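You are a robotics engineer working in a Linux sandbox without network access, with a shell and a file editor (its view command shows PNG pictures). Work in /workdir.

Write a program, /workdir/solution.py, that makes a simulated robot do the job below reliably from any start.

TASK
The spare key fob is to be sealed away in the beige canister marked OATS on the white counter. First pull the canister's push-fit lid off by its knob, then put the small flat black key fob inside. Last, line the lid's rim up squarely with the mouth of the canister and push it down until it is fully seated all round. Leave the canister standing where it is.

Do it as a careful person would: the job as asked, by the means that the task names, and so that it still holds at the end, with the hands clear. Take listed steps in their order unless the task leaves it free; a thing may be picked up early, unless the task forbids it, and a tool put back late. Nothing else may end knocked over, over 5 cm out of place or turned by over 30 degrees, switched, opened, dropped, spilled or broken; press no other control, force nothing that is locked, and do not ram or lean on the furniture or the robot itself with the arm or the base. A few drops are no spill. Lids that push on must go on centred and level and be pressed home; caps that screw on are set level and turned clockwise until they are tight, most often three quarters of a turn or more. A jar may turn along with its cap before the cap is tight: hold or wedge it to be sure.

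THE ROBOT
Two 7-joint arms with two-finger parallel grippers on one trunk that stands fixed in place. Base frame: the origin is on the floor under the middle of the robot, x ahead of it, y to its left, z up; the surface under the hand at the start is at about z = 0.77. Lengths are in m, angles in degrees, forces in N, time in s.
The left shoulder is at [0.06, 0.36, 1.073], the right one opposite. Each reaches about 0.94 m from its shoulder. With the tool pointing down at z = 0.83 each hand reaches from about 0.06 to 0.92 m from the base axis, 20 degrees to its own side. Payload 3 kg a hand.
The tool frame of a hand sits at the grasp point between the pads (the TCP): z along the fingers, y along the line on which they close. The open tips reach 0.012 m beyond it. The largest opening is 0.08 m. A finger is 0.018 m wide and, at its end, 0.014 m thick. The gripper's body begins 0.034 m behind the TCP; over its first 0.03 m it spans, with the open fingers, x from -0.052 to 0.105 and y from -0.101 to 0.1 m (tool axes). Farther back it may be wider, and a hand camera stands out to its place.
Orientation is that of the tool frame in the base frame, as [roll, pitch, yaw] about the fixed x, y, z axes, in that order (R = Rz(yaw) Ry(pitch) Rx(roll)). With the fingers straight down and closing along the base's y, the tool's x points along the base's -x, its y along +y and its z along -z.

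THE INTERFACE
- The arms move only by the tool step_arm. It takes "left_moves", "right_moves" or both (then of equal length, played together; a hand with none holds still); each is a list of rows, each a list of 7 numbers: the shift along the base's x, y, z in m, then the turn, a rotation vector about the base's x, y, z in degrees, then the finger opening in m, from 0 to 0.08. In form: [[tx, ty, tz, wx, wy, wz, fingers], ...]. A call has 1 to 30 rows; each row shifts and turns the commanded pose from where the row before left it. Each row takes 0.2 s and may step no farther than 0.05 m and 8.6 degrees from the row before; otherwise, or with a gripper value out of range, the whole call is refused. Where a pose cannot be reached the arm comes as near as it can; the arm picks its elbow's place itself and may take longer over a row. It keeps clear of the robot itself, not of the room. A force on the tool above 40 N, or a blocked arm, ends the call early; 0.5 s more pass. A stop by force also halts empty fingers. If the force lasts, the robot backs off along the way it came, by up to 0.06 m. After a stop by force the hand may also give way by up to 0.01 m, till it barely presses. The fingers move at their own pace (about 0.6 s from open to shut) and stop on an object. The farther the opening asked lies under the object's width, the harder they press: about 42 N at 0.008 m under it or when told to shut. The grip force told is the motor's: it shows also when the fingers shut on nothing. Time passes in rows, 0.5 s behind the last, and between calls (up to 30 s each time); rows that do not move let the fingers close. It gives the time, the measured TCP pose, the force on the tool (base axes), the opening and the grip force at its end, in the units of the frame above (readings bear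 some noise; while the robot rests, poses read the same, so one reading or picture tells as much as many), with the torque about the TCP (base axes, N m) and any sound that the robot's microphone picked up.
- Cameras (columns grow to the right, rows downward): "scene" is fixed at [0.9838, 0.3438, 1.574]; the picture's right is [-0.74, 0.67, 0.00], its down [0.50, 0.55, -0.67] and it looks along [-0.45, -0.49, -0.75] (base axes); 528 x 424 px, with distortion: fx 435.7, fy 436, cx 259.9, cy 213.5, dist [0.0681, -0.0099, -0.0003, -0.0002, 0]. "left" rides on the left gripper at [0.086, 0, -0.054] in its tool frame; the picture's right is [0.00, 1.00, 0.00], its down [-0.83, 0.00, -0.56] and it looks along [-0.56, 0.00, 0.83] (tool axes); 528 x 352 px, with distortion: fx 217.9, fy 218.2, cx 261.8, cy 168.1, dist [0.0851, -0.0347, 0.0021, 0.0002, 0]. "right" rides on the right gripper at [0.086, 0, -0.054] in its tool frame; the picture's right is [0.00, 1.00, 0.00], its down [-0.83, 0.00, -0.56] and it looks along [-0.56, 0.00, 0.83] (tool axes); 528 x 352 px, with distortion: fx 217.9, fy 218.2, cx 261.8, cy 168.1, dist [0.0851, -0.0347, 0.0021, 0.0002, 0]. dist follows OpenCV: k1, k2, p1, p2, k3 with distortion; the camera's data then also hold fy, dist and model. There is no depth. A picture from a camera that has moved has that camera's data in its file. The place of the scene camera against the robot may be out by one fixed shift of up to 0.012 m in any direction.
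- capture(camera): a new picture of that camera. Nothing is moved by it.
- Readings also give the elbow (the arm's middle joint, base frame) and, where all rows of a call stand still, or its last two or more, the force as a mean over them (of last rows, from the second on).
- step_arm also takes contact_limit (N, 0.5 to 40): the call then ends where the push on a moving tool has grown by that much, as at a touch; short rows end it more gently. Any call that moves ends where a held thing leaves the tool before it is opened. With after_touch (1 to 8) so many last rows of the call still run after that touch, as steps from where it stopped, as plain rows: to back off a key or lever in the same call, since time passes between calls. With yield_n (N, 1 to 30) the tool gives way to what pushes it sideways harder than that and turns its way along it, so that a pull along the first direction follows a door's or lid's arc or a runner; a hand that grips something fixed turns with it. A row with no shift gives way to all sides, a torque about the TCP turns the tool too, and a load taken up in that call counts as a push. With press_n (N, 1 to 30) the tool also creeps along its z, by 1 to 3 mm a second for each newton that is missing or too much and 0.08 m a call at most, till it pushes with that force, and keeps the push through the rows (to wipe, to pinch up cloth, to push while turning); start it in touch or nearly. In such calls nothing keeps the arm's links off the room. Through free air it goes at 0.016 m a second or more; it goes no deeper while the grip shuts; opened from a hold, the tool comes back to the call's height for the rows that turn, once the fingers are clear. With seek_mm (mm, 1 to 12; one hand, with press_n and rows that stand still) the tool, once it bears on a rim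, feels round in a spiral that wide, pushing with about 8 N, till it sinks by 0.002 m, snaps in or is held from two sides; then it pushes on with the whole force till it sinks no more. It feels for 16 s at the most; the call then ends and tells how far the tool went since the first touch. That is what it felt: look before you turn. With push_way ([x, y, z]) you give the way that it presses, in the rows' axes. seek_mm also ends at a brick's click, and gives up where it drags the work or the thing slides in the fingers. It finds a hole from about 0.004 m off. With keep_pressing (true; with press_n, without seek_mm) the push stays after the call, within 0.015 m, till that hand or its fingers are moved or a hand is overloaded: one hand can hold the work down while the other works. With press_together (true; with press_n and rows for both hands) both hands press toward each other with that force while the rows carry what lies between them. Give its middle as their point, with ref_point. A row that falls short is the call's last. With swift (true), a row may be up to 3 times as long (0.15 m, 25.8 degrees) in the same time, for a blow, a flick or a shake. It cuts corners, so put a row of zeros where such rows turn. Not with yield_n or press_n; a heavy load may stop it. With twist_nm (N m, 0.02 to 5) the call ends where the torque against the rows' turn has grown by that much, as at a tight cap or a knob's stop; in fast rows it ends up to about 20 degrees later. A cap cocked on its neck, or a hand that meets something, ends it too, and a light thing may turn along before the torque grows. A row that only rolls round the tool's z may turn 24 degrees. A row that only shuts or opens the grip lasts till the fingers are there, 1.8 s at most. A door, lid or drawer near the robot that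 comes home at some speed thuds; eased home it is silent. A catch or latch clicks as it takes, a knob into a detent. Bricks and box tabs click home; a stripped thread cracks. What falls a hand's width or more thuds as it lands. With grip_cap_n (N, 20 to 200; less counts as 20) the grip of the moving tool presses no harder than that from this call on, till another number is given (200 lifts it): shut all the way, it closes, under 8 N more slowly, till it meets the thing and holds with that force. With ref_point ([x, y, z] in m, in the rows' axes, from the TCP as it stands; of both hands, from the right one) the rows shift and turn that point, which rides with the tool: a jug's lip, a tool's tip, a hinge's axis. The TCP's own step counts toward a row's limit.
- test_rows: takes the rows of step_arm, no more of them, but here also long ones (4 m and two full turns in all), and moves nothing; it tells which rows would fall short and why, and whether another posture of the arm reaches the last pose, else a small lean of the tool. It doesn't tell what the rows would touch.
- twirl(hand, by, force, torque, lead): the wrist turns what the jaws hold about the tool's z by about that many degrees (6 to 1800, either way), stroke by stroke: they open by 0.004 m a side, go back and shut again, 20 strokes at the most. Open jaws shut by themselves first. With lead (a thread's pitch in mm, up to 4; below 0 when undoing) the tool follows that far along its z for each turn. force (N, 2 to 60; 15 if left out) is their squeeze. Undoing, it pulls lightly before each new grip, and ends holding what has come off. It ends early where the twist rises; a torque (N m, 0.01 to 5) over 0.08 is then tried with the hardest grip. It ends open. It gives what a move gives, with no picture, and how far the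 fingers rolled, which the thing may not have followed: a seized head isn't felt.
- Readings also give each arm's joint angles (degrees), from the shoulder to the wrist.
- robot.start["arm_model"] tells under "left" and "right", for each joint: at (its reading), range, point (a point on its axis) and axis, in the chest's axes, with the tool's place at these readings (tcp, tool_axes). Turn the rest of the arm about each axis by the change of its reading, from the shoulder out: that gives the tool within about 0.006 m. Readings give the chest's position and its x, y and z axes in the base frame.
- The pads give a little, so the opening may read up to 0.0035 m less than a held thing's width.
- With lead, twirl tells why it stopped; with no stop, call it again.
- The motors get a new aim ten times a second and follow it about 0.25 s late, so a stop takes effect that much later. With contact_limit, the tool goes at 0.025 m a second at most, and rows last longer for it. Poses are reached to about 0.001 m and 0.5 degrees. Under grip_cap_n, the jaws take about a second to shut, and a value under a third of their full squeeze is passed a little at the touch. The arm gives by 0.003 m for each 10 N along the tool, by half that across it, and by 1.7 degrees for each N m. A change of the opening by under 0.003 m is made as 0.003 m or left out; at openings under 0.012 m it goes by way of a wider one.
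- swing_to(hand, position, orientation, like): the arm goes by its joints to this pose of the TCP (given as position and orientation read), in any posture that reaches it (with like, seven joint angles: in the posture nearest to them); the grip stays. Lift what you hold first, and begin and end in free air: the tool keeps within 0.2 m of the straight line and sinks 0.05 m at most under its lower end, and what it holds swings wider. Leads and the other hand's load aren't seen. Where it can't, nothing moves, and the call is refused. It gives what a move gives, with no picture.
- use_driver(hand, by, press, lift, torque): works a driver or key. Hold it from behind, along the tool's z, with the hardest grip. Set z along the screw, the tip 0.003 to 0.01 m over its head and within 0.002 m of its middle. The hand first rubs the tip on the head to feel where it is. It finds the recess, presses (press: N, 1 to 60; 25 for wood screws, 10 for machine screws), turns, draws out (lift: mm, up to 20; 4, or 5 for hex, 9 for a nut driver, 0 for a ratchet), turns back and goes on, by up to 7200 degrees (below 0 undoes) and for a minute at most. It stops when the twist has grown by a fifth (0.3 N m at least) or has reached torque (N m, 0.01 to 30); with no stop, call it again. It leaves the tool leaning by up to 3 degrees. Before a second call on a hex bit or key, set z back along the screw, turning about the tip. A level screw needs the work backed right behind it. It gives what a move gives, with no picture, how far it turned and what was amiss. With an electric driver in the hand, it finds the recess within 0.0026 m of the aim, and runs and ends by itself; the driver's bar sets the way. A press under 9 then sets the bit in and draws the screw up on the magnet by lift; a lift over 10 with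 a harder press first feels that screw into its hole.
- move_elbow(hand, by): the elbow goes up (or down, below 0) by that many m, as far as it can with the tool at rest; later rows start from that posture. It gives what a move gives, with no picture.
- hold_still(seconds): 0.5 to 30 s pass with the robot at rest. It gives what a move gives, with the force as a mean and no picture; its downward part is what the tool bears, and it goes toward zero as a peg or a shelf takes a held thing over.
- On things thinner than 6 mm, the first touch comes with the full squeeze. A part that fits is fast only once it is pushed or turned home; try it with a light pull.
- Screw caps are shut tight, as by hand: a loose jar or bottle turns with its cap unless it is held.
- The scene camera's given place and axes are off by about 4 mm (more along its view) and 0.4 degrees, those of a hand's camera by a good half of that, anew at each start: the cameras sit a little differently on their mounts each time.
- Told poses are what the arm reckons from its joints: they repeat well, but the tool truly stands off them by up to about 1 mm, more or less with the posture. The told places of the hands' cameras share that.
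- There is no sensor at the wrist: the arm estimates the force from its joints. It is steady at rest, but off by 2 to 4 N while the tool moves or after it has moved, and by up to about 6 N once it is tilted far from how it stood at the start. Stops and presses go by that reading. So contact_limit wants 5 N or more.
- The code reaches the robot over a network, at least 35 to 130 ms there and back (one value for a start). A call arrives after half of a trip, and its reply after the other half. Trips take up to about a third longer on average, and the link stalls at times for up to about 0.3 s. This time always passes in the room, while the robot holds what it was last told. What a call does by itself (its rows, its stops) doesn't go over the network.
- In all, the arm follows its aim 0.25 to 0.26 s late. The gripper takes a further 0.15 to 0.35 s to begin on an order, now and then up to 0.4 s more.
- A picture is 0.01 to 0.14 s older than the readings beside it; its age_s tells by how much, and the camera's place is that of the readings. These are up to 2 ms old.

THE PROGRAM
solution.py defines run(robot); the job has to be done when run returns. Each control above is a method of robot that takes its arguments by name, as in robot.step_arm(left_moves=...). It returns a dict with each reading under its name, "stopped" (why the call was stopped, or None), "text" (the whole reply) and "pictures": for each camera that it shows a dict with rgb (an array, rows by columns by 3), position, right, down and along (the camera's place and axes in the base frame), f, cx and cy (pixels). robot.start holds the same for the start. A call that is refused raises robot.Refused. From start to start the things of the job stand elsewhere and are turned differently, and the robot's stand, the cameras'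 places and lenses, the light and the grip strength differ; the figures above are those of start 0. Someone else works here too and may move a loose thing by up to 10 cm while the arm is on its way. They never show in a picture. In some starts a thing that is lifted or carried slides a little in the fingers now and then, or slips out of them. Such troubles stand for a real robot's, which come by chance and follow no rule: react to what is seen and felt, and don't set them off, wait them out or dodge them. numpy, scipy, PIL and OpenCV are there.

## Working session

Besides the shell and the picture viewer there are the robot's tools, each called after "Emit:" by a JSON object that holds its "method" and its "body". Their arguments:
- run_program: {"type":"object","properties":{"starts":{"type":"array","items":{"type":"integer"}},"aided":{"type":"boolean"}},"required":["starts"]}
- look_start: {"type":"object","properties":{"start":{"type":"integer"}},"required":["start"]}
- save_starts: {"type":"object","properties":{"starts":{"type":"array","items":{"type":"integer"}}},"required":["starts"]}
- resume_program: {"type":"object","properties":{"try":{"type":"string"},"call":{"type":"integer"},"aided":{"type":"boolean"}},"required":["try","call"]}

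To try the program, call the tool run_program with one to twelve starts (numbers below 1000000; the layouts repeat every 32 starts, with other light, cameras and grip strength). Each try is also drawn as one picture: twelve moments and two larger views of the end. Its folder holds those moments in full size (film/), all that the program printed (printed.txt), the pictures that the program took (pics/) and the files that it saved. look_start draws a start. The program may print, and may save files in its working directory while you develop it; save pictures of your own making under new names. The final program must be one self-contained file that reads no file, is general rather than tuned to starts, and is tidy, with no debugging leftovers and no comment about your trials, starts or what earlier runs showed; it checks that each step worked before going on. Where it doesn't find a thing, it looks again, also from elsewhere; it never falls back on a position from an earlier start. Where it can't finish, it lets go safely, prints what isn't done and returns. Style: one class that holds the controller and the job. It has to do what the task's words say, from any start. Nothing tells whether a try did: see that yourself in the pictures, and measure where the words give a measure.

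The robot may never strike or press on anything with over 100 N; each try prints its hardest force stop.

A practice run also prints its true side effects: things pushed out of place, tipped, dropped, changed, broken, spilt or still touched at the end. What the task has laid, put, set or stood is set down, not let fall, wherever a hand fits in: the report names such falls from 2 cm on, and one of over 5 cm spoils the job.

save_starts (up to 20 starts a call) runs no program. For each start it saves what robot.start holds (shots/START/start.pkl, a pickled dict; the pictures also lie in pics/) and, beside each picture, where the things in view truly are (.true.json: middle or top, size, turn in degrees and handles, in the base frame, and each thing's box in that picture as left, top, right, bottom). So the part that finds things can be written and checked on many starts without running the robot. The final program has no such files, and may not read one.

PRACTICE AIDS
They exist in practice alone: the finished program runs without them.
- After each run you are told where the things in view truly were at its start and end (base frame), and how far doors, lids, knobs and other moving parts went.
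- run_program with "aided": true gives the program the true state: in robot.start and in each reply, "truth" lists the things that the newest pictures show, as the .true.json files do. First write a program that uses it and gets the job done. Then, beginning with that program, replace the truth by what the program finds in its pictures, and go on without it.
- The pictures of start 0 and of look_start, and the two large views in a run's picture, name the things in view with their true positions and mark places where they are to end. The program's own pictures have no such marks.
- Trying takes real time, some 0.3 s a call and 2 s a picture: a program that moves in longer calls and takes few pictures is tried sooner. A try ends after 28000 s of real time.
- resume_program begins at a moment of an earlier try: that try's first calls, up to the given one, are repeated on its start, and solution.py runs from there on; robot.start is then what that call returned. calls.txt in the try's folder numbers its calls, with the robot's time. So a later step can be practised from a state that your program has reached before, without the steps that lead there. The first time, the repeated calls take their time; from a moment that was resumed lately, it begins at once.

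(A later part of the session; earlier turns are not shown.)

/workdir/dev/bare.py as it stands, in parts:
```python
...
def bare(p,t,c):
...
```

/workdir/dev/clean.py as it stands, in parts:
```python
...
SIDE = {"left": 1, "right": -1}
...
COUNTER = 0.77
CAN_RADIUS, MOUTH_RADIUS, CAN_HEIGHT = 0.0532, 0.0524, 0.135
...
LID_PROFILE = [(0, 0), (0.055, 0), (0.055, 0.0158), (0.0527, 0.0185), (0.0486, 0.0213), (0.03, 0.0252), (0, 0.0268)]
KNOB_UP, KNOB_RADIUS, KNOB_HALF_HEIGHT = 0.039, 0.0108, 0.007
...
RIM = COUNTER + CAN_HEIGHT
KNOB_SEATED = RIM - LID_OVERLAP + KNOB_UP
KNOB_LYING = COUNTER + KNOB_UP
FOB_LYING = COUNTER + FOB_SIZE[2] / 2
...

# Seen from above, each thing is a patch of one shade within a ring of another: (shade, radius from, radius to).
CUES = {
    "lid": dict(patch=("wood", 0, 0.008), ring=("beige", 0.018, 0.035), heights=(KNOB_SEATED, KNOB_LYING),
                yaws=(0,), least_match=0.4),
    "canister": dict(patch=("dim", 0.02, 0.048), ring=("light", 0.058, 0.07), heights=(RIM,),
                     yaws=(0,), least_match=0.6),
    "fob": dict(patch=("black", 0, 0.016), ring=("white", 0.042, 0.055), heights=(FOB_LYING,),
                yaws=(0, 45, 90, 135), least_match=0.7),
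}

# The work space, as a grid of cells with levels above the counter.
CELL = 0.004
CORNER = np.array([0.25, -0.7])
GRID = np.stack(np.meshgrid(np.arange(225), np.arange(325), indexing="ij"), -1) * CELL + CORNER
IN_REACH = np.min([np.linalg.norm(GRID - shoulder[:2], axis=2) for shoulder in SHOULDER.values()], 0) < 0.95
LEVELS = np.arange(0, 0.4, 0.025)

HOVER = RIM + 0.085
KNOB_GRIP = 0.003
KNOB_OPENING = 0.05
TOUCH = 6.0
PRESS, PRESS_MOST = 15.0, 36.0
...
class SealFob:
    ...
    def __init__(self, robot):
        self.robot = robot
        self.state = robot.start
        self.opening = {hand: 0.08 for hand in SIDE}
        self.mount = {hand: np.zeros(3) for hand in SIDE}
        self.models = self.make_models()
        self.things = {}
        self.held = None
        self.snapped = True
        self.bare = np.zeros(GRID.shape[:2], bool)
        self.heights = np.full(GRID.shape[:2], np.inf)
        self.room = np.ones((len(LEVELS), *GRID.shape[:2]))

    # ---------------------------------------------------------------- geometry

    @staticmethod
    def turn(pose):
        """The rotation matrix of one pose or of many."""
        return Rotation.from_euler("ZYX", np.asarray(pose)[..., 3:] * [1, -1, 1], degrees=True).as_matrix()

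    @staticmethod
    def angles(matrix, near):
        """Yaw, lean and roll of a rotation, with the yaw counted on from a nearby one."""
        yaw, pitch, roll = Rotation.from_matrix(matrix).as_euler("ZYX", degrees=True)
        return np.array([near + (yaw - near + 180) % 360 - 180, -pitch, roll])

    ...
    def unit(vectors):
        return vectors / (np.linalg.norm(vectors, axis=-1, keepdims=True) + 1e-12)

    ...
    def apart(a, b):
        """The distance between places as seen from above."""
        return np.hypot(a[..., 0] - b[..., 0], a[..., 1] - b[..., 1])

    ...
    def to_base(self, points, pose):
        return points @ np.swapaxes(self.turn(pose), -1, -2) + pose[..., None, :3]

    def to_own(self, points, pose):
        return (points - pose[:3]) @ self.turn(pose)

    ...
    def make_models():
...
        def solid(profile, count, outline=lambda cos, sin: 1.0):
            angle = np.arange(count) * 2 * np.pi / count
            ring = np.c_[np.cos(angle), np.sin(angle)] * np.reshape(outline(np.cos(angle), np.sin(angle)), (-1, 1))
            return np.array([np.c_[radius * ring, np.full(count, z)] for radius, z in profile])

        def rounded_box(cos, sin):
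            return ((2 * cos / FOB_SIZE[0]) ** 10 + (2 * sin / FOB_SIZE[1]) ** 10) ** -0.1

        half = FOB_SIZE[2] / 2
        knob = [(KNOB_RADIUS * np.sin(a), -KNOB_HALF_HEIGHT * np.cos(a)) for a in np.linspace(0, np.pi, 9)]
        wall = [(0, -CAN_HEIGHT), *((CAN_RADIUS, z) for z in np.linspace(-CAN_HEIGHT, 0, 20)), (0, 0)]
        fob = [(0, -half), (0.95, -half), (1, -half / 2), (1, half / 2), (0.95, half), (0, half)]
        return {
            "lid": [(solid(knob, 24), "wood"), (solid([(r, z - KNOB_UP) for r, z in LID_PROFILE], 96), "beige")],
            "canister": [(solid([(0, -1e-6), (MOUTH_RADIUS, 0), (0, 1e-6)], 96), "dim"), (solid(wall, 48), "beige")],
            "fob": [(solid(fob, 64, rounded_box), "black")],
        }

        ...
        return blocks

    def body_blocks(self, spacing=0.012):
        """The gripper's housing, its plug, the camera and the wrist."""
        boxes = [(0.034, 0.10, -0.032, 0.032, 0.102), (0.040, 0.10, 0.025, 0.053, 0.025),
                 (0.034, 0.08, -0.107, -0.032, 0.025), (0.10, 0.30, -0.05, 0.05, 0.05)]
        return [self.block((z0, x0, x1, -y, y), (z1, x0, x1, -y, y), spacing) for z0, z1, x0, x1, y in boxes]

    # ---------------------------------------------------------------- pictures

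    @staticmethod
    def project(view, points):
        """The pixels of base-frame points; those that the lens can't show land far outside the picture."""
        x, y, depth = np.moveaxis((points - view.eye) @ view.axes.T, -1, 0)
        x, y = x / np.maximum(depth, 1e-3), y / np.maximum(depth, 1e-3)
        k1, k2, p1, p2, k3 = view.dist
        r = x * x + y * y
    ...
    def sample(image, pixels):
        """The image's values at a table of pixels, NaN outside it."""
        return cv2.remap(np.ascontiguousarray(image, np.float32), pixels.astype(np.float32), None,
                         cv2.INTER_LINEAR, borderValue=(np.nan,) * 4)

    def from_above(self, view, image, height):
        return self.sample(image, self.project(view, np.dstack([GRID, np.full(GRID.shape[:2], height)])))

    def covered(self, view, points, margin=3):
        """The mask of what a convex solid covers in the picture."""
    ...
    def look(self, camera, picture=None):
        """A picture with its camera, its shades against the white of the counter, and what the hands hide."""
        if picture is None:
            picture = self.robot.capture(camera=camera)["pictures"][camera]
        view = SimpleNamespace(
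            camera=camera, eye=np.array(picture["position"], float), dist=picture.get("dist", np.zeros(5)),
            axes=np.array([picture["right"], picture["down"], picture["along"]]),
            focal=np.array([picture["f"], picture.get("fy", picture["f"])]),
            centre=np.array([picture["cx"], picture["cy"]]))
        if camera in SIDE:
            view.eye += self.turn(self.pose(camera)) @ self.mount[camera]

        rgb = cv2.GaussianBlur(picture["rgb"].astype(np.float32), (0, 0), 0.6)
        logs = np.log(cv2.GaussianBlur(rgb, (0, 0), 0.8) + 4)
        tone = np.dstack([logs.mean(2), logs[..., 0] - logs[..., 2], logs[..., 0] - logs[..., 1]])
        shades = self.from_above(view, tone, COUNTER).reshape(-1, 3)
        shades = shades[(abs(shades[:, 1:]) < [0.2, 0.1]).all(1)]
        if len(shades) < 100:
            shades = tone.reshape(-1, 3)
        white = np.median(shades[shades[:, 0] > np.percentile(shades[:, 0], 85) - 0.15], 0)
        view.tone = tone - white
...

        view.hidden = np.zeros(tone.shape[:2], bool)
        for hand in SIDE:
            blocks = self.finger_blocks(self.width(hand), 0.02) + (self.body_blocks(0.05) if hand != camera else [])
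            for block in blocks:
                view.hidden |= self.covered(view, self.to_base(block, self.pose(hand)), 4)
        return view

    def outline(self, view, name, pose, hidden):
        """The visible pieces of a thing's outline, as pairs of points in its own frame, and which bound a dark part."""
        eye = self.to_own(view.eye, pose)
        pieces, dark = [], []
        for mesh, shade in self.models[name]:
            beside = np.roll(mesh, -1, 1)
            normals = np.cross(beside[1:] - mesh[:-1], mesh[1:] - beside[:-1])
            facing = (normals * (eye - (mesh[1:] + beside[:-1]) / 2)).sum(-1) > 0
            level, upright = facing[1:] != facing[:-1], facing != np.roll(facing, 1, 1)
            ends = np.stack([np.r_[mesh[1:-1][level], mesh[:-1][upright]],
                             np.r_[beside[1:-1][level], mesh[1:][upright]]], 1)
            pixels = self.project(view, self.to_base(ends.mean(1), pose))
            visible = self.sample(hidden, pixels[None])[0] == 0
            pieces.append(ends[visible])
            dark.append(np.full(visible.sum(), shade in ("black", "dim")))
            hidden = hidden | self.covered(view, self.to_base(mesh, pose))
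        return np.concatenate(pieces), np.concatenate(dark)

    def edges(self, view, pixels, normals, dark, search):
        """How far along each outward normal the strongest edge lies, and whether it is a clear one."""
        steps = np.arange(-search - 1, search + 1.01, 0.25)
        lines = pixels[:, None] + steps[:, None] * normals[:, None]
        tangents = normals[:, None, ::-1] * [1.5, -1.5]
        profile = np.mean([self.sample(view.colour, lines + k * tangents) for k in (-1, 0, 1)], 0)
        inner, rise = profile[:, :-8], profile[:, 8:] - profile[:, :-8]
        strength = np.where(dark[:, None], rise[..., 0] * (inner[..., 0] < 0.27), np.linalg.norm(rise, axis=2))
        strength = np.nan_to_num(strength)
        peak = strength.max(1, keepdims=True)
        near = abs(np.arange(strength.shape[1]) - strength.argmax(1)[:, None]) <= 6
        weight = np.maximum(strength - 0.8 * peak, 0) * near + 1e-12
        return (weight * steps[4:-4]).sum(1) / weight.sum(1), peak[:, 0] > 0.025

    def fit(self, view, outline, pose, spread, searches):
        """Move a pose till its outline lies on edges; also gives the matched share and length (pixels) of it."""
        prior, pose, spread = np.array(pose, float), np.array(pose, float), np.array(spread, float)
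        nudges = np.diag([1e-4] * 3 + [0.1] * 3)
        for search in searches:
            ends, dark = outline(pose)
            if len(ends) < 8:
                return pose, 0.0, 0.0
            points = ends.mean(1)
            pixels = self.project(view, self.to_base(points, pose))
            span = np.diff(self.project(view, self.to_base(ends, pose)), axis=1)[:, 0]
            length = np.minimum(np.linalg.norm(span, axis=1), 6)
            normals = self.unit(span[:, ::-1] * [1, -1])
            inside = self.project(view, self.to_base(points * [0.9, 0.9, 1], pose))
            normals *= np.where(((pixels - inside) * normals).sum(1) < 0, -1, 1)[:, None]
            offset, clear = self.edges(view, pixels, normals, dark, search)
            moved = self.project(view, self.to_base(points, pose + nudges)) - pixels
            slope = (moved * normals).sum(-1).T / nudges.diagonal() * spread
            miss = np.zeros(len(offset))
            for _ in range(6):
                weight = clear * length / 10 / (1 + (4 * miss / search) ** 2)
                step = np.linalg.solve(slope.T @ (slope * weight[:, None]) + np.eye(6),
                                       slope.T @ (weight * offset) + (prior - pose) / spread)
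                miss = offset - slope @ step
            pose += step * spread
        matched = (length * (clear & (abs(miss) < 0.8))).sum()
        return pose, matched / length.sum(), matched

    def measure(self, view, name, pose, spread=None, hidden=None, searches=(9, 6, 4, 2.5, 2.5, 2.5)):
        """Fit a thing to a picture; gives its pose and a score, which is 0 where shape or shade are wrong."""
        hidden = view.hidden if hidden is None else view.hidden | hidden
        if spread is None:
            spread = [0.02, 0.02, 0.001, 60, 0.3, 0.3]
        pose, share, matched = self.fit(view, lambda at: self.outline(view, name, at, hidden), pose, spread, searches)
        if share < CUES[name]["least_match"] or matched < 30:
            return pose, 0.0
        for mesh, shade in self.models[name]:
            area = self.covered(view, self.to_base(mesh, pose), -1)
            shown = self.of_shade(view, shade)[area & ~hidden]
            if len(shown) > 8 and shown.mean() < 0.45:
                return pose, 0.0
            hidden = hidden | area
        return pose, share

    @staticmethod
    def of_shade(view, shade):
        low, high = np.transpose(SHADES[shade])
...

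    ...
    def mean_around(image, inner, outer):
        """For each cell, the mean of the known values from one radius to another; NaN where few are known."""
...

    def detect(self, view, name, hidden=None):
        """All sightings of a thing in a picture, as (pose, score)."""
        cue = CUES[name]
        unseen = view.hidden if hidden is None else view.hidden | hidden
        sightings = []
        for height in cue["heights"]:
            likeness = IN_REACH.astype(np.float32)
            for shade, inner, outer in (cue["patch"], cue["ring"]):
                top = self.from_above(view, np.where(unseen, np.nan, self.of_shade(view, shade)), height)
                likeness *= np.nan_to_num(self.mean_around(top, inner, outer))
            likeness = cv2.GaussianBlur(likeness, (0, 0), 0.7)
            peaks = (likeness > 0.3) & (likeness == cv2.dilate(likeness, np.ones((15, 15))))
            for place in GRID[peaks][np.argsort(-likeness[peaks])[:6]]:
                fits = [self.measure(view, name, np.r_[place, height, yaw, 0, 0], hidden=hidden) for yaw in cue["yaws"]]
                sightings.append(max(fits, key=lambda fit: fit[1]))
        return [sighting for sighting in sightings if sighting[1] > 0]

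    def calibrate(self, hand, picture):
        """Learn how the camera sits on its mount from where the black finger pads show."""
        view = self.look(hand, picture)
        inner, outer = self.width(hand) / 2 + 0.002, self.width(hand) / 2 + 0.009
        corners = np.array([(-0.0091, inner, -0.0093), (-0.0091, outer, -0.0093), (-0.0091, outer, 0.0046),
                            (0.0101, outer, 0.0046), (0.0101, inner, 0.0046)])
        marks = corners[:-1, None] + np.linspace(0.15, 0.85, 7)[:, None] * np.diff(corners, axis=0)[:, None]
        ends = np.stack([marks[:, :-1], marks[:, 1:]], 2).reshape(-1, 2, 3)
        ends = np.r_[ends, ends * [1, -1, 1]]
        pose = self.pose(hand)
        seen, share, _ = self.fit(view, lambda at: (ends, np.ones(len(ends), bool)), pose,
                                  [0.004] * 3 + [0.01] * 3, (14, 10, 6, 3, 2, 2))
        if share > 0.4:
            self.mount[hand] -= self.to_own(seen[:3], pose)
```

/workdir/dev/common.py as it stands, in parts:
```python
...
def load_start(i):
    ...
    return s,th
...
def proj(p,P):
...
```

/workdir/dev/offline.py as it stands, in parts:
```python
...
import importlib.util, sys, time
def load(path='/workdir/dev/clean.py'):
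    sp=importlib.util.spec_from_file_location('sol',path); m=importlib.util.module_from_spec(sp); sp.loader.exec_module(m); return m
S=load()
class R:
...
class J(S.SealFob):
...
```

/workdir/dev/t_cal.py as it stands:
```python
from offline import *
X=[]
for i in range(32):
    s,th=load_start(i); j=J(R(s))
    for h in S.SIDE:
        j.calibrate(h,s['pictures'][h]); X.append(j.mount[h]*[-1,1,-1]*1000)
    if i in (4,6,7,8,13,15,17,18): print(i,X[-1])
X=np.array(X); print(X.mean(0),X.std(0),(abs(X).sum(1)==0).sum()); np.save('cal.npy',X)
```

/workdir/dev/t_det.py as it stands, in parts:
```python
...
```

View /workdir/dev/t.png

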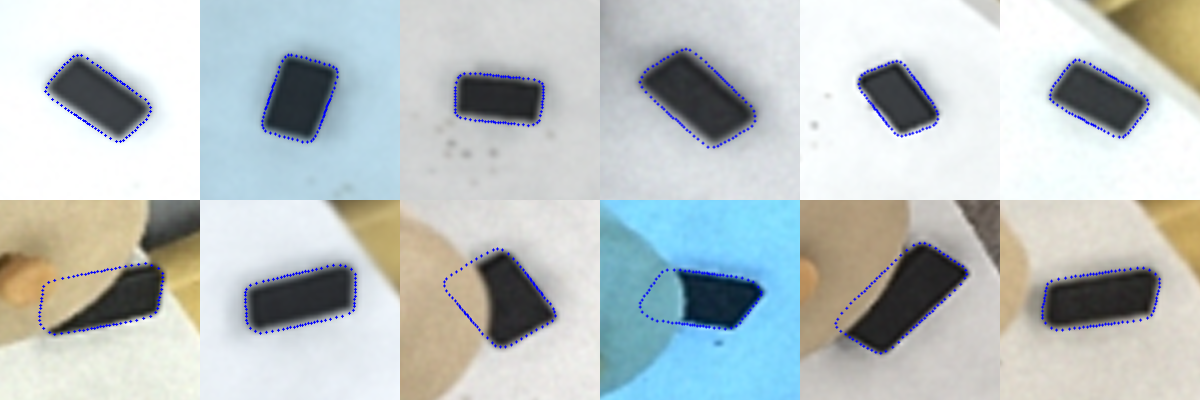

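```bash
cd /workdir/dev; python - <<'E'
s=open('clean.py').read()
a=s.index("        shades = shades[(abs(shades[:, 1:])"); b=s.index("        view.tone = tone - white")
s=s[:a]+'''        white = np.median(shades[shades[:, 0] > np.nanpercentile(shades[:, 0], 95) - 0.15], 0)
'''+s[b:]
s=s.replace('''        view.colour = np.dstack([rgb.mean(2) / 2, rgb[..., 0] - rgb[..., 2]]) / np.exp(white[0])
''','''        rgb /= np.exp(white[0] + np.array([white[1] + white[2], white[1] - 2 * white[2], white[2] - 2 * white[1]]) / 3)
        view.rgb = rgb
        view.colour = np.dstack([rgb.mean(2) / 2, rgb[..., 0] - rgb[..., 2]])
''')
open('clean.py','w').write(s)
E
cat > t_g.py <<'E'
from offline import *
out=[]; W=[]
for i in range(32):
  s,th=load_start(i); j=J(R(s))
  for h in S.SIDE: j.calibrate(h,s['pictures'][h])
  for cam in ('left','scene'):
    v=j.look(cam,s['pictures'][cam]); c=np.r_[th['key fob']['centre'],th['key fob']['yaw'],0,0]
    p,sh,m=j.fit(v,lambda at:j.outline(v,'fob',at,v.hidden),c,[.02,.02,.001,60,.3,.3],(9,6,4,2.5,2.5,2.5))
    ends,dark=j.outline(v,'fob',p,v.hidden); pts=ends.mean(1); px=j.project(v,j.to_base(pts,p)); sp=np.diff(j.project(v,j.to_base(ends,p)),axis=1)[:,0]
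    n=j.unit(sp[:,::-1]*[1,-1]); n*=np.sign(((px-px.mean(0))*n).sum(1))[:,None]; row=[]
    for g,d in ((1,True),(1,False),(1.6,False),(2.2,False)):
        c_=v.rgb**g; v.colour=np.dstack([c_.mean(2)/2,c_[...,0]-c_[...,2]]); o,cl=j.edges(v,px,n,dark&d,2.5); row.append(np.median(o))
    out.append(row)
out=np.array(out); print(out[::2].mean(0),out[::2].std(0),out[::2].min(0),out[::2].max(0)); print(out[1::2].mean(0),out[1::2].std(0))
E
python t_g.py
```

```text
[-0.39 -0.38 -0.17  0.01] [0.15 0.14 0.11 0.09] [-0.78 -0.76 -0.41 -0.14] [-0.11 -0.11  0.03  0.18]
[-0.31 -0.3  -0.12  0.05] [0.14 0.13 0.12 0.11]
```

```bash
cd /workdir/dev; python - <<'E'
s=open('clean.py').read()

# ---- edges in linear light
a=s.index("    def edges(self"); b=s.index("    def fit(self")
s=s[:a]+'''    def edges(self, view, pixels, normals, dark, search):
        """How far along each outward normal the strongest edge lies, and whether it is a clear one."""
        def strength(values):
            rise = np.nan_to_num(values[:, 8:] - values[:, :-8])
            grey = rise.mean(2) / 2
            return np.where(dark[:, None], grey, np.hypot(grey, rise[..., 0] - rise[..., 2]))

        steps = np.arange(-search - 1, search + 1.01, 0.25)
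        lines = pixels[:, None] + steps[:, None] * normals[:, None]
        tangents = normals[:, None, ::-1] * [1.5, -1.5]
        profile = np.mean([self.sample(view.rgb, lines + k * tangents) for k in (-1, 0, 1)], 0)
        coarse = strength(profile) * (~dark[:, None] | (profile[:, :-8].mean(2) < 0.55))
        near = abs(np.arange(coarse.shape[1]) - coarse.argmax(1)[:, None]) <= 7
        # Blur spreads an edge evenly to both sides only in linear light.
        fine = strength(profile ** 2.2) * near
        weight = np.maximum(fine - 0.7 * fine.max(1, keepdims=True), 0) + 1e-12
        return (weight * steps[4:-4]).sum(1) / weight.sum(1), coarse.max(1) > 0.025

'''+s[b:]
s=s.replace('''        rgb /= np.exp(white[0] + np.array([white[1] + white[2], white[1] - 2 * white[2], white[2] - 2 * white[1]]) / 3)
        view.rgb = rgb
        view.colour = np.dstack([rgb.mean(2) / 2, rgb[..., 0] - rgb[..., 2]])
''','''        view.rgb = rgb / np.exp(white)
''')
a=s.index("        logs = np.log(cv2"); b=s.index("        view.rgb = rgb")
s=s[:a]+'''        logs = np.log(cv2.GaussianBlur(rgb, (0, 0), 0.8) + 4)
        top = self.from_above(view, logs, COUNTER).reshape(-1, 3)
        white = np.median(top[top.mean(1) > np.nanpercentile(top.mean(1), 95) - 0.15], 0)
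        view.tone = (logs - white) @ np.array([[1 / 3, 1, 1], [1 / 3, 0, -1], [1 / 3, -1, 0]], np.float32)
'''+s[b:]
s=s.replace("view.hidden = np.zeros(tone.shape[:2], bool)","view.hidden = np.zeros(rgb.shape[:2], bool)")

s=s.replace('''    @staticmethod
    def make_models():''','''    def compose(self, outer, inner):
        """A pose that is given within another one, in the base frame."""
        rotation = self.turn(outer) @ self.turn(inner)
        return np.r_[outer[:3] + self.turn(outer) @ inner[:3], self.angles(rotation, outer[3] + inner[3])]

    def inverse(self, pose):
        return np.r_[self.to_own(np.zeros(3), pose), self.angles(self.turn(pose).T, -pose[3])]

    @staticmethod
    def make_models():''')

a=s.index("    def measure(self"); b=s.index("        if share < CUES")
s=s[:a]+'''    def hidden_from(self, view, name):
        """What the hands, and any other thing that they hold, hide in the picture."""
        if self.held is None or self.held.name == name:
            return view.hidden
        load = self.to_base(self.load(), self.pose(self.held.hand))
        return view.hidden | self.covered(view, load)

    def measure(self, view, name, pose):
        """Fit a thing to a picture; gives its pose and a score, which is 0 where shape or shade are wrong."""
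        hidden = self.hidden_from(view, name)
        pose, share, matched = self.fit(view, lambda at: self.outline(view, name, at, hidden), pose,
                                        CUES[name]["spread"], (9, 6, 4, 2.5, 2.5, 2.5))
'''+s[b:]

a=s.index("    def detect(self"); b=s.index("    def calibrate(self")
s=s[:a]+'''    def detect(self, view, name):
        """All sightings of a thing in a picture, as (pose, score)."""
        cue, hidden = CUES[name], self.hidden_from(view, name)
        guesses = [self.things[name]] if name in self.things else []
        for height in cue["heights"]:
            likeness = (IN_REACH & self.counter).astype(np.float32)
            for shade, inner, outer in (cue["patch"], cue["ring"]):
                top = self.from_above(view, np.where(hidden, np.nan, self.of_shade(view, shade)), height)
                likeness *= np.nan_to_num(self.mean_around(top, inner, outer))
            likeness = cv2.GaussianBlur(likeness, (0, 0), 0.7)
            peaks = (likeness > 0.3) & (likeness == cv2.dilate(likeness, np.ones((15, 15))))
            places = GRID[peaks][np.argsort(-likeness[peaks])[:5]]
            guesses += [np.r_[place, height, yaw, 0, 0] for place in places for yaw in cue["yaws"]]
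        sightings = [self.measure(view, name, guess) for guess in guesses]
        return [sighting for sighting in sightings if sighting[1] > 0]

    def spot(self, name, *views):
        """Note where the pictures best agree that a thing is; tells whether they show it."""
        found = [self.detect(view, name) for view in views]
        ranked = []
        for view, sightings in zip(views, found):
            for pose, score in sightings:
                support = sum(max((s for p, s in others if self.apart(p, pose) < 0.04), default=0) for others in found)
                ranked.append((support + 0.1 * (view.camera in SIDE) + 0.1 * score, pose))
        if not ranked:
            return False
        pose = self.things[name] = max(ranked, key=lambda entry: entry[0])[1]
        if name == "lid" and pose[2] > RIM:
            self.things["canister"] = np.r_[pose[:2], RIM, 0, 0, 0]
        return True

    def chart(self, views):
        """Mark the bare counter, and cut down the height of what may stand on it wherever it shows."""
        for view in views:
            smooth = cv2.GaussianBlur(view.tone[..., 0], (0, 0), 1.0)
            even = np.hypot(*np.gradient(smooth)) < 0.009
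            plain = (self.of_shade(view, "white") & (smooth > -0.35) & even).astype(np.uint8)
            labels = cv2.connectedComponents(cv2.morphologyEx(plain, cv2.MORPH_OPEN, np.ones((5, 5))), None, 4)[1]
            top = np.nan_to_num(self.from_above(view, labels, COUNTER)).round().astype(int)
            votes = np.bincount(top.ravel(), ((1 + 10 * self.bare) * IN_REACH * (top > 0)).ravel())
            if votes.max() < 500:
                continue
            for level in LEVELS:
                through = self.from_above(view, labels == votes.argmax(), COUNTER + level) > 0.5
                self.heights[through] = np.minimum(self.heights[through], level)
                if level == 0 and view.camera in SIDE:
                    self.bare |= through

        def hull(cells):
            return cv2.fillConvexPoly(np.zeros(self.bare.shape, np.uint8), cv2.convexHull(cells[:, ::-1].copy()), 1)

        cells = np.argwhere(self.heights == 0).astype(np.int32)
        if len(cells):
            near_corners = np.array([[0, 0], [0, self.bare.shape[1] - 1]], np.int32)
            self.counter = cv2.dilate(hull(cells), np.ones((15, 15))) > 0
            self.gangway = hull(np.r_[cells, near_corners]) > hull(cells)

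'''+s[b:]
s=s.replace("yaws=(0,), least_match=0.4)","yaws=(0,), spread=(0.02, 0.02, 0.01, 0.01, 5, 5), least_match=0.45)")
s=s.replace("yaws=(0,), least_match=0.6)","yaws=(0,), spread=(0.02, 0.02, 0.0005, 0.01, 0.3, 0.3), least_match=0.6)")
s=s.replace("yaws=(0, 45, 90, 135), least_match=0.7)","yaws=(0, 45, 90, 135), spread=(0.02, 0.02, 0.0002, 60, 0.1, 0.1), least_match=0.7)")
s=s.replace("        self.room = np.ones((len(LEVELS), *GRID.shape[:2]))\n","        self.counter = np.ones(GRID.shape[:2], bool)\n        self.gangway = np.zeros(GRID.shape[:2], bool)\n")
open('clean.py','w').write(s)
E
sed -i 's/B=.*$/B=""; j.chart([V["right"],V["left"],V["scene"]])/;' t_det.py; python - <<'E'
s=open('/workdir/dev/t_det.py').read()
s=s.replace('''                if not ok(p): B=""; j.chart([V["right"],V["left"],V["scene"]])''','XX')
open('/workdir/dev/t_det.py','w').write(s)
E
python t_det.py; python t_cal.py
```

```text
 0 | 12/0.6   --   16/0.6 |  6/1.0  3/1.0   --    lS(0.62 -0.20 0.82)0.51
 1 | 10/0.6  1/0.7  1/0.8 | 13/1.0  2/1.0  3/0.7  fR(1.00 -0.42 0.78)0.72 fR(1.00 -0.42 0.78)0.73 fR(1.00 -0.42 0.78)0.74
 2 | 19/0.5 18/0.7  8/0.6 |  9/1.0  4/1.0   --   
 3 | 10/0.6  2/0.8  1/0.7 |  7/1.0  2/1.0  2/1.0  fR(1.00 -0.42 0.78)0.73 fR(1.00 -0.42 0.78)0.72 fR(1.00 -0.42 0.78)0.72 fR(1.00 -0.43 0.78)0.75
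 4 |  8/0.6 14/0.6  2/0.8 | 14/1.0  2/1.0  5/1.0  lS(0.61 -0.27 0.82)0.52
 5 | 10/0.6  1/0.7  2/0.7 | 11/1.0  1/1.0  4/1.0 
 6 |   --   16/0.6  6/0.6 |  4/1.0  2/1.0  4/1.0  lS(0.59 -0.32 0.82)0.54
 7 |   --    1/0.6  3/0.6 | 20/1.0  1/1.0  3/1.0  lS(0.63 -0.28 0.82)0.50
 8 |   --     --    5/0.6 |  5/1.0  1/1.0  3/1.0  lS(0.60 -0.26 0.81)0.48
 9 |  7/0.7 16/0.6 15/0.6 | 18/1.0  2/1.0   --   
10 |  8/0.5  7/0.6 14/0.6 |  3/1.0  3/1.0  3/1.0 
11 | 13/0.7  1/0.6   --   |  5/1.0  2/1.0  2/1.0 
12 |  7/0.7   --   15/0.6 |  7/1.0  4/1.0  5/0.7 
13 |  3/0.8  2/0.6 13/0.6 |  1/1.0  2/1.0   --    lS(0.65 -0.10 0.82)0.45
14 | 18/0.6  2/0.6 11/0.7 |  8/1.0  1/1.0  4/1.0 
15 |  5/0.6   --    2/0.7 |  8/1.0  3/1.0  4/1.0 
16 | 13/0.5  2/0.6 16/0.7 | 13/1.0  3/1.0   --   
17 |  8/0.6  1/0.7  1/0.7 |  7/1.0  3/1.0  3/1.0  fR(1.00 -0.42 0.78)0.73 fR(1.00 -0.42 0.78)0.73
18 |  6/0.5  1/0.7  2/0.6 |  3/1.0  1/1.0  7/1.0 
19 | 10/0.6 14/0.6 15/0.6 | 12/1.0  4/1.0   --   
20 | 17/0.6  9/0.5   --   |  2/1.0  4/1.0   --   
21 | 15/0.7  7/0.6   --   |  5/1.0  2/1.0  1/1.0  lS(0.70 -0.21 0.81)0.47 fS(0.83 -0.42 0.78)0.72
22 |  3/0.6  1/0.6 14/0.6 |  4/1.0  4/1.0   --    lS(0.65 -0.20 0.81)0.54
23 |  8/0.5  9/0.5  5/0.6 |  5/1.0  2/1.0  3/1.0 
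24 | 23/0.6  1/0.6 10/0.6 | 12/1.0  1/1.0  3/1.0  fS(0.80 -0.56 0.78)0.74 fS(0.80 -0.56 0.78)0.76 fL(0.96 -0.52 0.78)0.84 fL(0.96 -0.52 0.78)0.74
25 | 20/0.7 14/0.6 17/0.6 | 11/1.0  2/1.0  1/1.0  lS(0.65 -0.16 0.81)0.54
26 | 15/0.6   --   10/0.6 | 12/1.0  3/1.0  4/1.0  lS(0.80 -0.14 0.82)0.49
27 | 13/0.6  6/0.6 11/0.5 | 13/1.0 11/1.0  3/1.0  lS(0.75 -0.25 0.81)0.55
28 |  5/0.6  0/0.6  7/0.5 |  8/1.0  3/1.0  2/1.0  lS(0.55 -0.16 0.81)0.53
29 |   --    2/0.6  4/0.6 |  4/0.9  3/1.0  3/1.0  lS(0.56 -0.09 0.82)0.48
30 |   --     --    5/0.5 | 13/1.0  3/1.0  6/1.0  lS(0.53 -0.22 0.82)0.50
31 | 14/0.6 14/0.6   --   | 12/1.0  2/1.0  3/1.0  lS(0.59 -0.11 0.81)0.59
46.05279803276062
4 [-1.48 -1.07 -2.37]
6 [-4.59 -0.04  1.2 ]
7 [-1.83 -1.4   0.63]
8 [-2.84 -0.1   0.09]
13 [ 2.61 -0.24 -0.66]
15 [0.44 1.34 0.01]
17 [-0.45 -1.73  1.32]
18 [ 2.37 -0.35  0.8 ]
[-0.39  0.15 -0.34] [2.15 1.68 2.63] 0
```

```bash
cd /workdir/dev; python - <<'E'
s=open('clean.py').read()
a=s.index("# Seen from above, each thing"); b=s.index("# The work space")
s=s[:a]+'''# Seen from above, each thing is a patch of one shade within a ring of another: (shade, radius from, radius to).
CUES = {
    "lid": (("wood", 0, 0.008), ("beige", 0.018, 0.035)),
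    "canister": (("dim", 0.02, 0.048), ("light", 0.058, 0.07)),
    "fob": (("black", 0, 0.016), ("white", 0.042, 0.055)),
}

# The forms in which a thing may show: its height there, the yaws to try, how far a fit may move each part
# of its pose, and the share of its outline that has to lie on edges.
FORMS = {
    "lid": {
        "closed": (KNOB_SEATED, (0,), (0.02, 0.02, 0.0005, 0.01, 0.2, 0.2), 0.65),
        "loose": (KNOB_SEATED + 0.008, (0,), (0.02, 0.02, 0.01, 0.01, 6, 6), 0.65),
        "lying": (KNOB_LYING, (0,), (0.02, 0.02, 0.002, 0.01, 3, 3), 0.75),
    },
    "canister": {"open": (RIM, (0,), (0.02, 0.02, 0.0005, 0.01, 0.3, 0.3), 0.65)},
    "fob": {"flat": (FOB_LYING, (0, 45, 90, 135), (0.02, 0.02, 0.0002, 60, 0.1, 0.1), 0.8)},
}
ENOUGH_OUTLINE = 90

'''+s[b:]

a=s.index("        knob = [(KNOB"); b=s.index("    @staticmethod\n    def block")
s=s[:a]+'''        arc = np.linspace(0, np.pi, 9)
        knob = solid(zip(KNOB_RADIUS * np.sin(arc), -KNOB_HALF_HEIGHT * np.cos(arc)), 24)
        cap = solid([(radius, z - KNOB_UP) for radius, z in LID_PROFILE], 96)
        mouth = solid([(0, -1e-6), (MOUTH_RADIUS, 0), (0, 1e-6)], 96)
        wall = solid([(0, -CAN_HEIGHT), *((CAN_RADIUS, z) for z in np.linspace(-CAN_HEIGHT, 0, 20)), (0, 0)], 48)
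        fob = solid([(0, -half), (0.95, -half), (1, -half / 2), (1, half / 2), (0.95, half), (0, half)],
                    64, rounded_box)
        lid = [(knob, "wood"), (cap, "beige")]
        return {
            "closed": [(knob, "wood"), (cap[1:], "beige"), (wall + [0, 0, RIM - KNOB_SEATED], "beige")],
            "loose": lid, "lying": lid, "open": [(mouth, "dim"), (wall, "beige")], "flat": [(fob, "black")],
        }

'''+s[b:]
s=s.replace('"""Each thing as solids, the topmost first, each with its shade."""','"""Each form as solids, the topmost first, each with its shade."""')
s=s.replace("def outline(self, view, name, pose, hidden):","def outline(self, view, form, pose, hidden):").replace("for mesh, shade in self.models[name]:","for mesh, shade in self.models[form]:")
s=s.replace('''"""The visible pieces of a thing's outline, as pairs of points in its own frame, and which bound a dark part."""''','''"""The visible pieces of an outline, as point pairs in the thing's frame, and which bound a dark part."""''')

a=s.index("    def hidden_from(self"); b=s.index("        for mesh, shade in self.models[form]:\n            area")
s=s[:a]+'''    def hull_points(self, name):
        return np.concatenate([mesh[:, ::4].reshape(-1, 3) for mesh, _ in self.models[list(FORMS[name])[-1]]])

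    def hidden_from(self, view, name, height):
        """What the hands and the other, higher things hide in the picture."""
        hidden = view.hidden
        for other, pose in self.things.items():
            if other != name and pose[2] > height:
                hidden = hidden | self.covered(view, self.to_base(self.hull_points(other), pose))
        return hidden

    def measure(self, view, name, form, pose):
        """Fit a thing to a picture; gives its pose and a score in pixels, 0 where shape or shade are wrong."""
        _, _, spread, least_share = FORMS[name][form]
        hidden = self.hidden_from(view, name, pose[2])
        pose, share, matched = self.fit(view, lambda at: self.outline(view, form, at, hidden), pose,
                                        spread, (9, 6, 4, 2.5, 2.5, 2.5))
        if share < least_share or matched < 30:
            return pose, 0.0
'''+s[b:]
s=s.replace("        return pose, share\n","        return pose, matched * share ** 2\n")

a=s.index("    def detect(self"); b=s.index("    def chart(self")
s=s[:a]+'''    def detect(self, view, name):
        """All sightings of a thing in a picture."""
        sightings = []
        for form, (height, yaws, _, _) in FORMS[name].items():
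            hidden = self.hidden_from(view, name, height)
            likeness = (IN_REACH & self.counter).astype(np.float32)
            for shade, inner, outer in CUES[name]:
                top = self.from_above(view, np.where(hidden, np.nan, self.of_shade(view, shade)), height)
                likeness *= np.nan_to_num(self.mean_around(top, inner, outer))
            likeness = cv2.GaussianBlur(likeness, (0, 0), 0.7)
            peaks = (likeness > 0.3) & (likeness == cv2.dilate(likeness, np.ones((15, 15))))
            guesses = [np.r_[place, height, yaw, 0, 0]
                       for place in GRID[peaks][np.argsort(-likeness[peaks])[:4]] for yaw in yaws]
            if name in self.things:
                guesses.append(np.r_[self.things[name][:2], height, self.things[name][3], 0, 0])
            for guess in guesses:
                pose, score = self.measure(view, name, form, guess)
                if score:
                    sightings.append(SimpleNamespace(pose=pose, form=form, score=score, camera=view.camera))
        return sightings

    def agree(self, found):
        """Of the sightings in several pictures, the best one of the place that they support most."""
        for sighting in sum(found, []):
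            sighting.support = sum(max((other.score for other in others if self.apart(other.pose, sighting.pose) < 0.04
                                        and abs(other.pose[2] - sighting.pose[2]) < 0.04), default=0)
                                   for others in found)
        return max(sum(found, []), default=None,
                   key=lambda sighting: sighting.support + sighting.score * (0.1 if sighting.camera in SIDE else 0.01))

'''+s[b:]
s=s.replace("(-0.0091, inner, -0.0093), (-0.0091, outer, -0.0093), (-0.0091, outer, 0.0046),\n                            (0.0101, outer, 0.0046), (0.0101, inner, 0.0046)","(-0.0093, inner, -0.0092), (-0.0093, outer, -0.0092), (-0.0093, outer, 0.0047),\n                            (0.0099, outer, 0.0047), (0.0099, inner, 0.0047)")
open('clean.py','w').write(s)
E
cat > t_det.py <<'E'
from offline import *
names={'lid':'lid','fob':'key fob'}
t0=time.time()
for i in map(int,sys.argv[1:]) if len(sys.argv)>1 else range(32):
    s,th=load_start(i); j=J(R(s))
    for h in S.SIDE: j.calibrate(h,s['pictures'][h])
    line=f'{i:2d}'; V={cam:j.look(cam,s['pictures'][cam]) for cam in ('right','left','scene')}; B=''; j.chart(V.values())
    for n in ('lid','canister','fob'):
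        if n!='canister': line+=' |'
        F=[j.detect(v,n) for v in V.values()]; c=np.array(th[names.get(n,n)]['centre'])
        for cam,d in zip(V,F):
            ok=lambda g:np.hypot(*(g.pose[:2]-c[:2]))<.03 and g.form in('closed','flat','loose')
            good=[(np.hypot(*(g.pose[:2]-c[:2]))*1000,g.form[0],g.score) for g in d if ok(g)]
            if n!='canister': line+=' '+('%2.0f%s%3.0f'%max(good,key=lambda g:g[2]) if good else '  --  ')
            for g in d:
                if not ok(g): B+=' %s%s(%.2f %.2f)%.0f'%(g.form,cam[0].upper(),*g.pose[:2],g.score)
        g=j.agree(F)
        if n!='canister': line+=' =>%2.0f'%(np.hypot(*(g.pose[:2]-c[:2]))*1000) if g else ' NONE'
        if n=='lid' and g: j.things['lid']=g.pose
        if n=='canister': j.things['canister']=np.r_[j.things['lid'][:2],S.RIM,0,0,0]
    print(line,B[:80])
print(time.time()-t0)
E
python t_det.py
```

```text
 0 |  1c208   --    7c172 => 1 |  2f 35  3f 81  6f 98 => 3 
 1 |  2c212  3c227 10c211 => 3 |  4f 51  2f 94 13f116 => 2 
 2 |  2c168  6c218 11c182 => 6 |   --    4f 67  9f104 => 4 
 3 |  1c185  2c193  4c231 => 2 |  2f 67  2f 77  7f122 => 2 
 4 |  2c197  2c192 11c171 => 2 |  5f 83  2f 64 14f101 => 5 
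 5 |  2c161  2c258 16c194 => 2 |  4f 73  1f 79 11f118 => 1 
 6 |  2c182  2c225  4c171 => 2 |  4f 76  2f 69  4f 97 => 4 
 7 |  2c162  1c243 19c181 => 1 |  3f 65  1f 64 20f106 => 3 
 8 |  2c191  1c204  8c181 => 1 |  3f 76  1f 60  5f106 => 3  openS(0.70 -0.09)133
 9 |  1c202  4c203 16c214 => 4 |   --    2f 70 18f113 => 2 
10 |  0c182  1c111  3c214 => 0 |  3f 72  3f 73  3f113 => 3 
11 |   --    4c213  2c255 => 4 |  2f 89  2f 83  5f120 => 2 
12 |  2c183  2c100  7l109 => 2 |  5f 46  4f 70  7f108 => 4 
13 |  2c156  4c204  2c189 => 4 |  3f 33  2f 65  1f111 => 2 
14 |  2c159  5c204  7c192 => 5 |  4f 67  1f 65  8f 94 => 4 
15 |  2c173  2c162  7c167 => 2 |  4f 76  4f 71  8f103 => 4 
16 |  2c225  3c206 12c186 => 2 |   --    4f 71 13f107 => 4 
17 |  1c213  4c298  6c288 => 4 |  3f 77  3f 78  7f 86 => 3 
18 |  3c147  1c194  1c183 => 1 |  7f 59  1f 66  3f112 => 1 
19 |  2c167  4c175   --   => 4 |   --    4f 60 12f114 => 4 
20 |  1c136  1c 91  5c237 => 1 |  2f 41  4f 62  2f 93 => 4 
21 |  1c178  1c204  5c150 => 1 |  1f 58  2f 59  5f 99 => 2 
22 |  2c195  2c132  1c174 => 2 |   --    4f 79  4f 86 => 4 
23 |  2c159  1c115  2c181 => 2 |  3f 72  3f 72  5f 95 => 3 
24 |  1c147  1c245 15c189 => 1 |  4f 49  1f 74 12f106 => 1  flatL(0.96 -0.52)22
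25 |  2c182  2c232 10c193 => 2 |  1f 77  2f 66 11f101 => 1 
26 |  3c146   --   11c252 => 3 |  4f 77  3f 59 12f110 => 4 
27 |  2c144  6c 89 12c145 => 2 |  3f 31 11f 59 13f 88 =>11 
28 |  2c174  2c237  6c146 => 2 |  2f 79  3f 62  8f 91 => 2 
29 |  2c164  2c213   --   => 2 |  3f 70  3f 75  4f 76 => 3  openS(0.69 -0.01)139
30 |  2c161  1c111   --   => 2 |  6f 65  3f 58 13f108 => 6 
31 |  3c150  2c157 11c167 => 2 |  3f 78  2f 87 12f 71 => 2 
49.18961024284363
```

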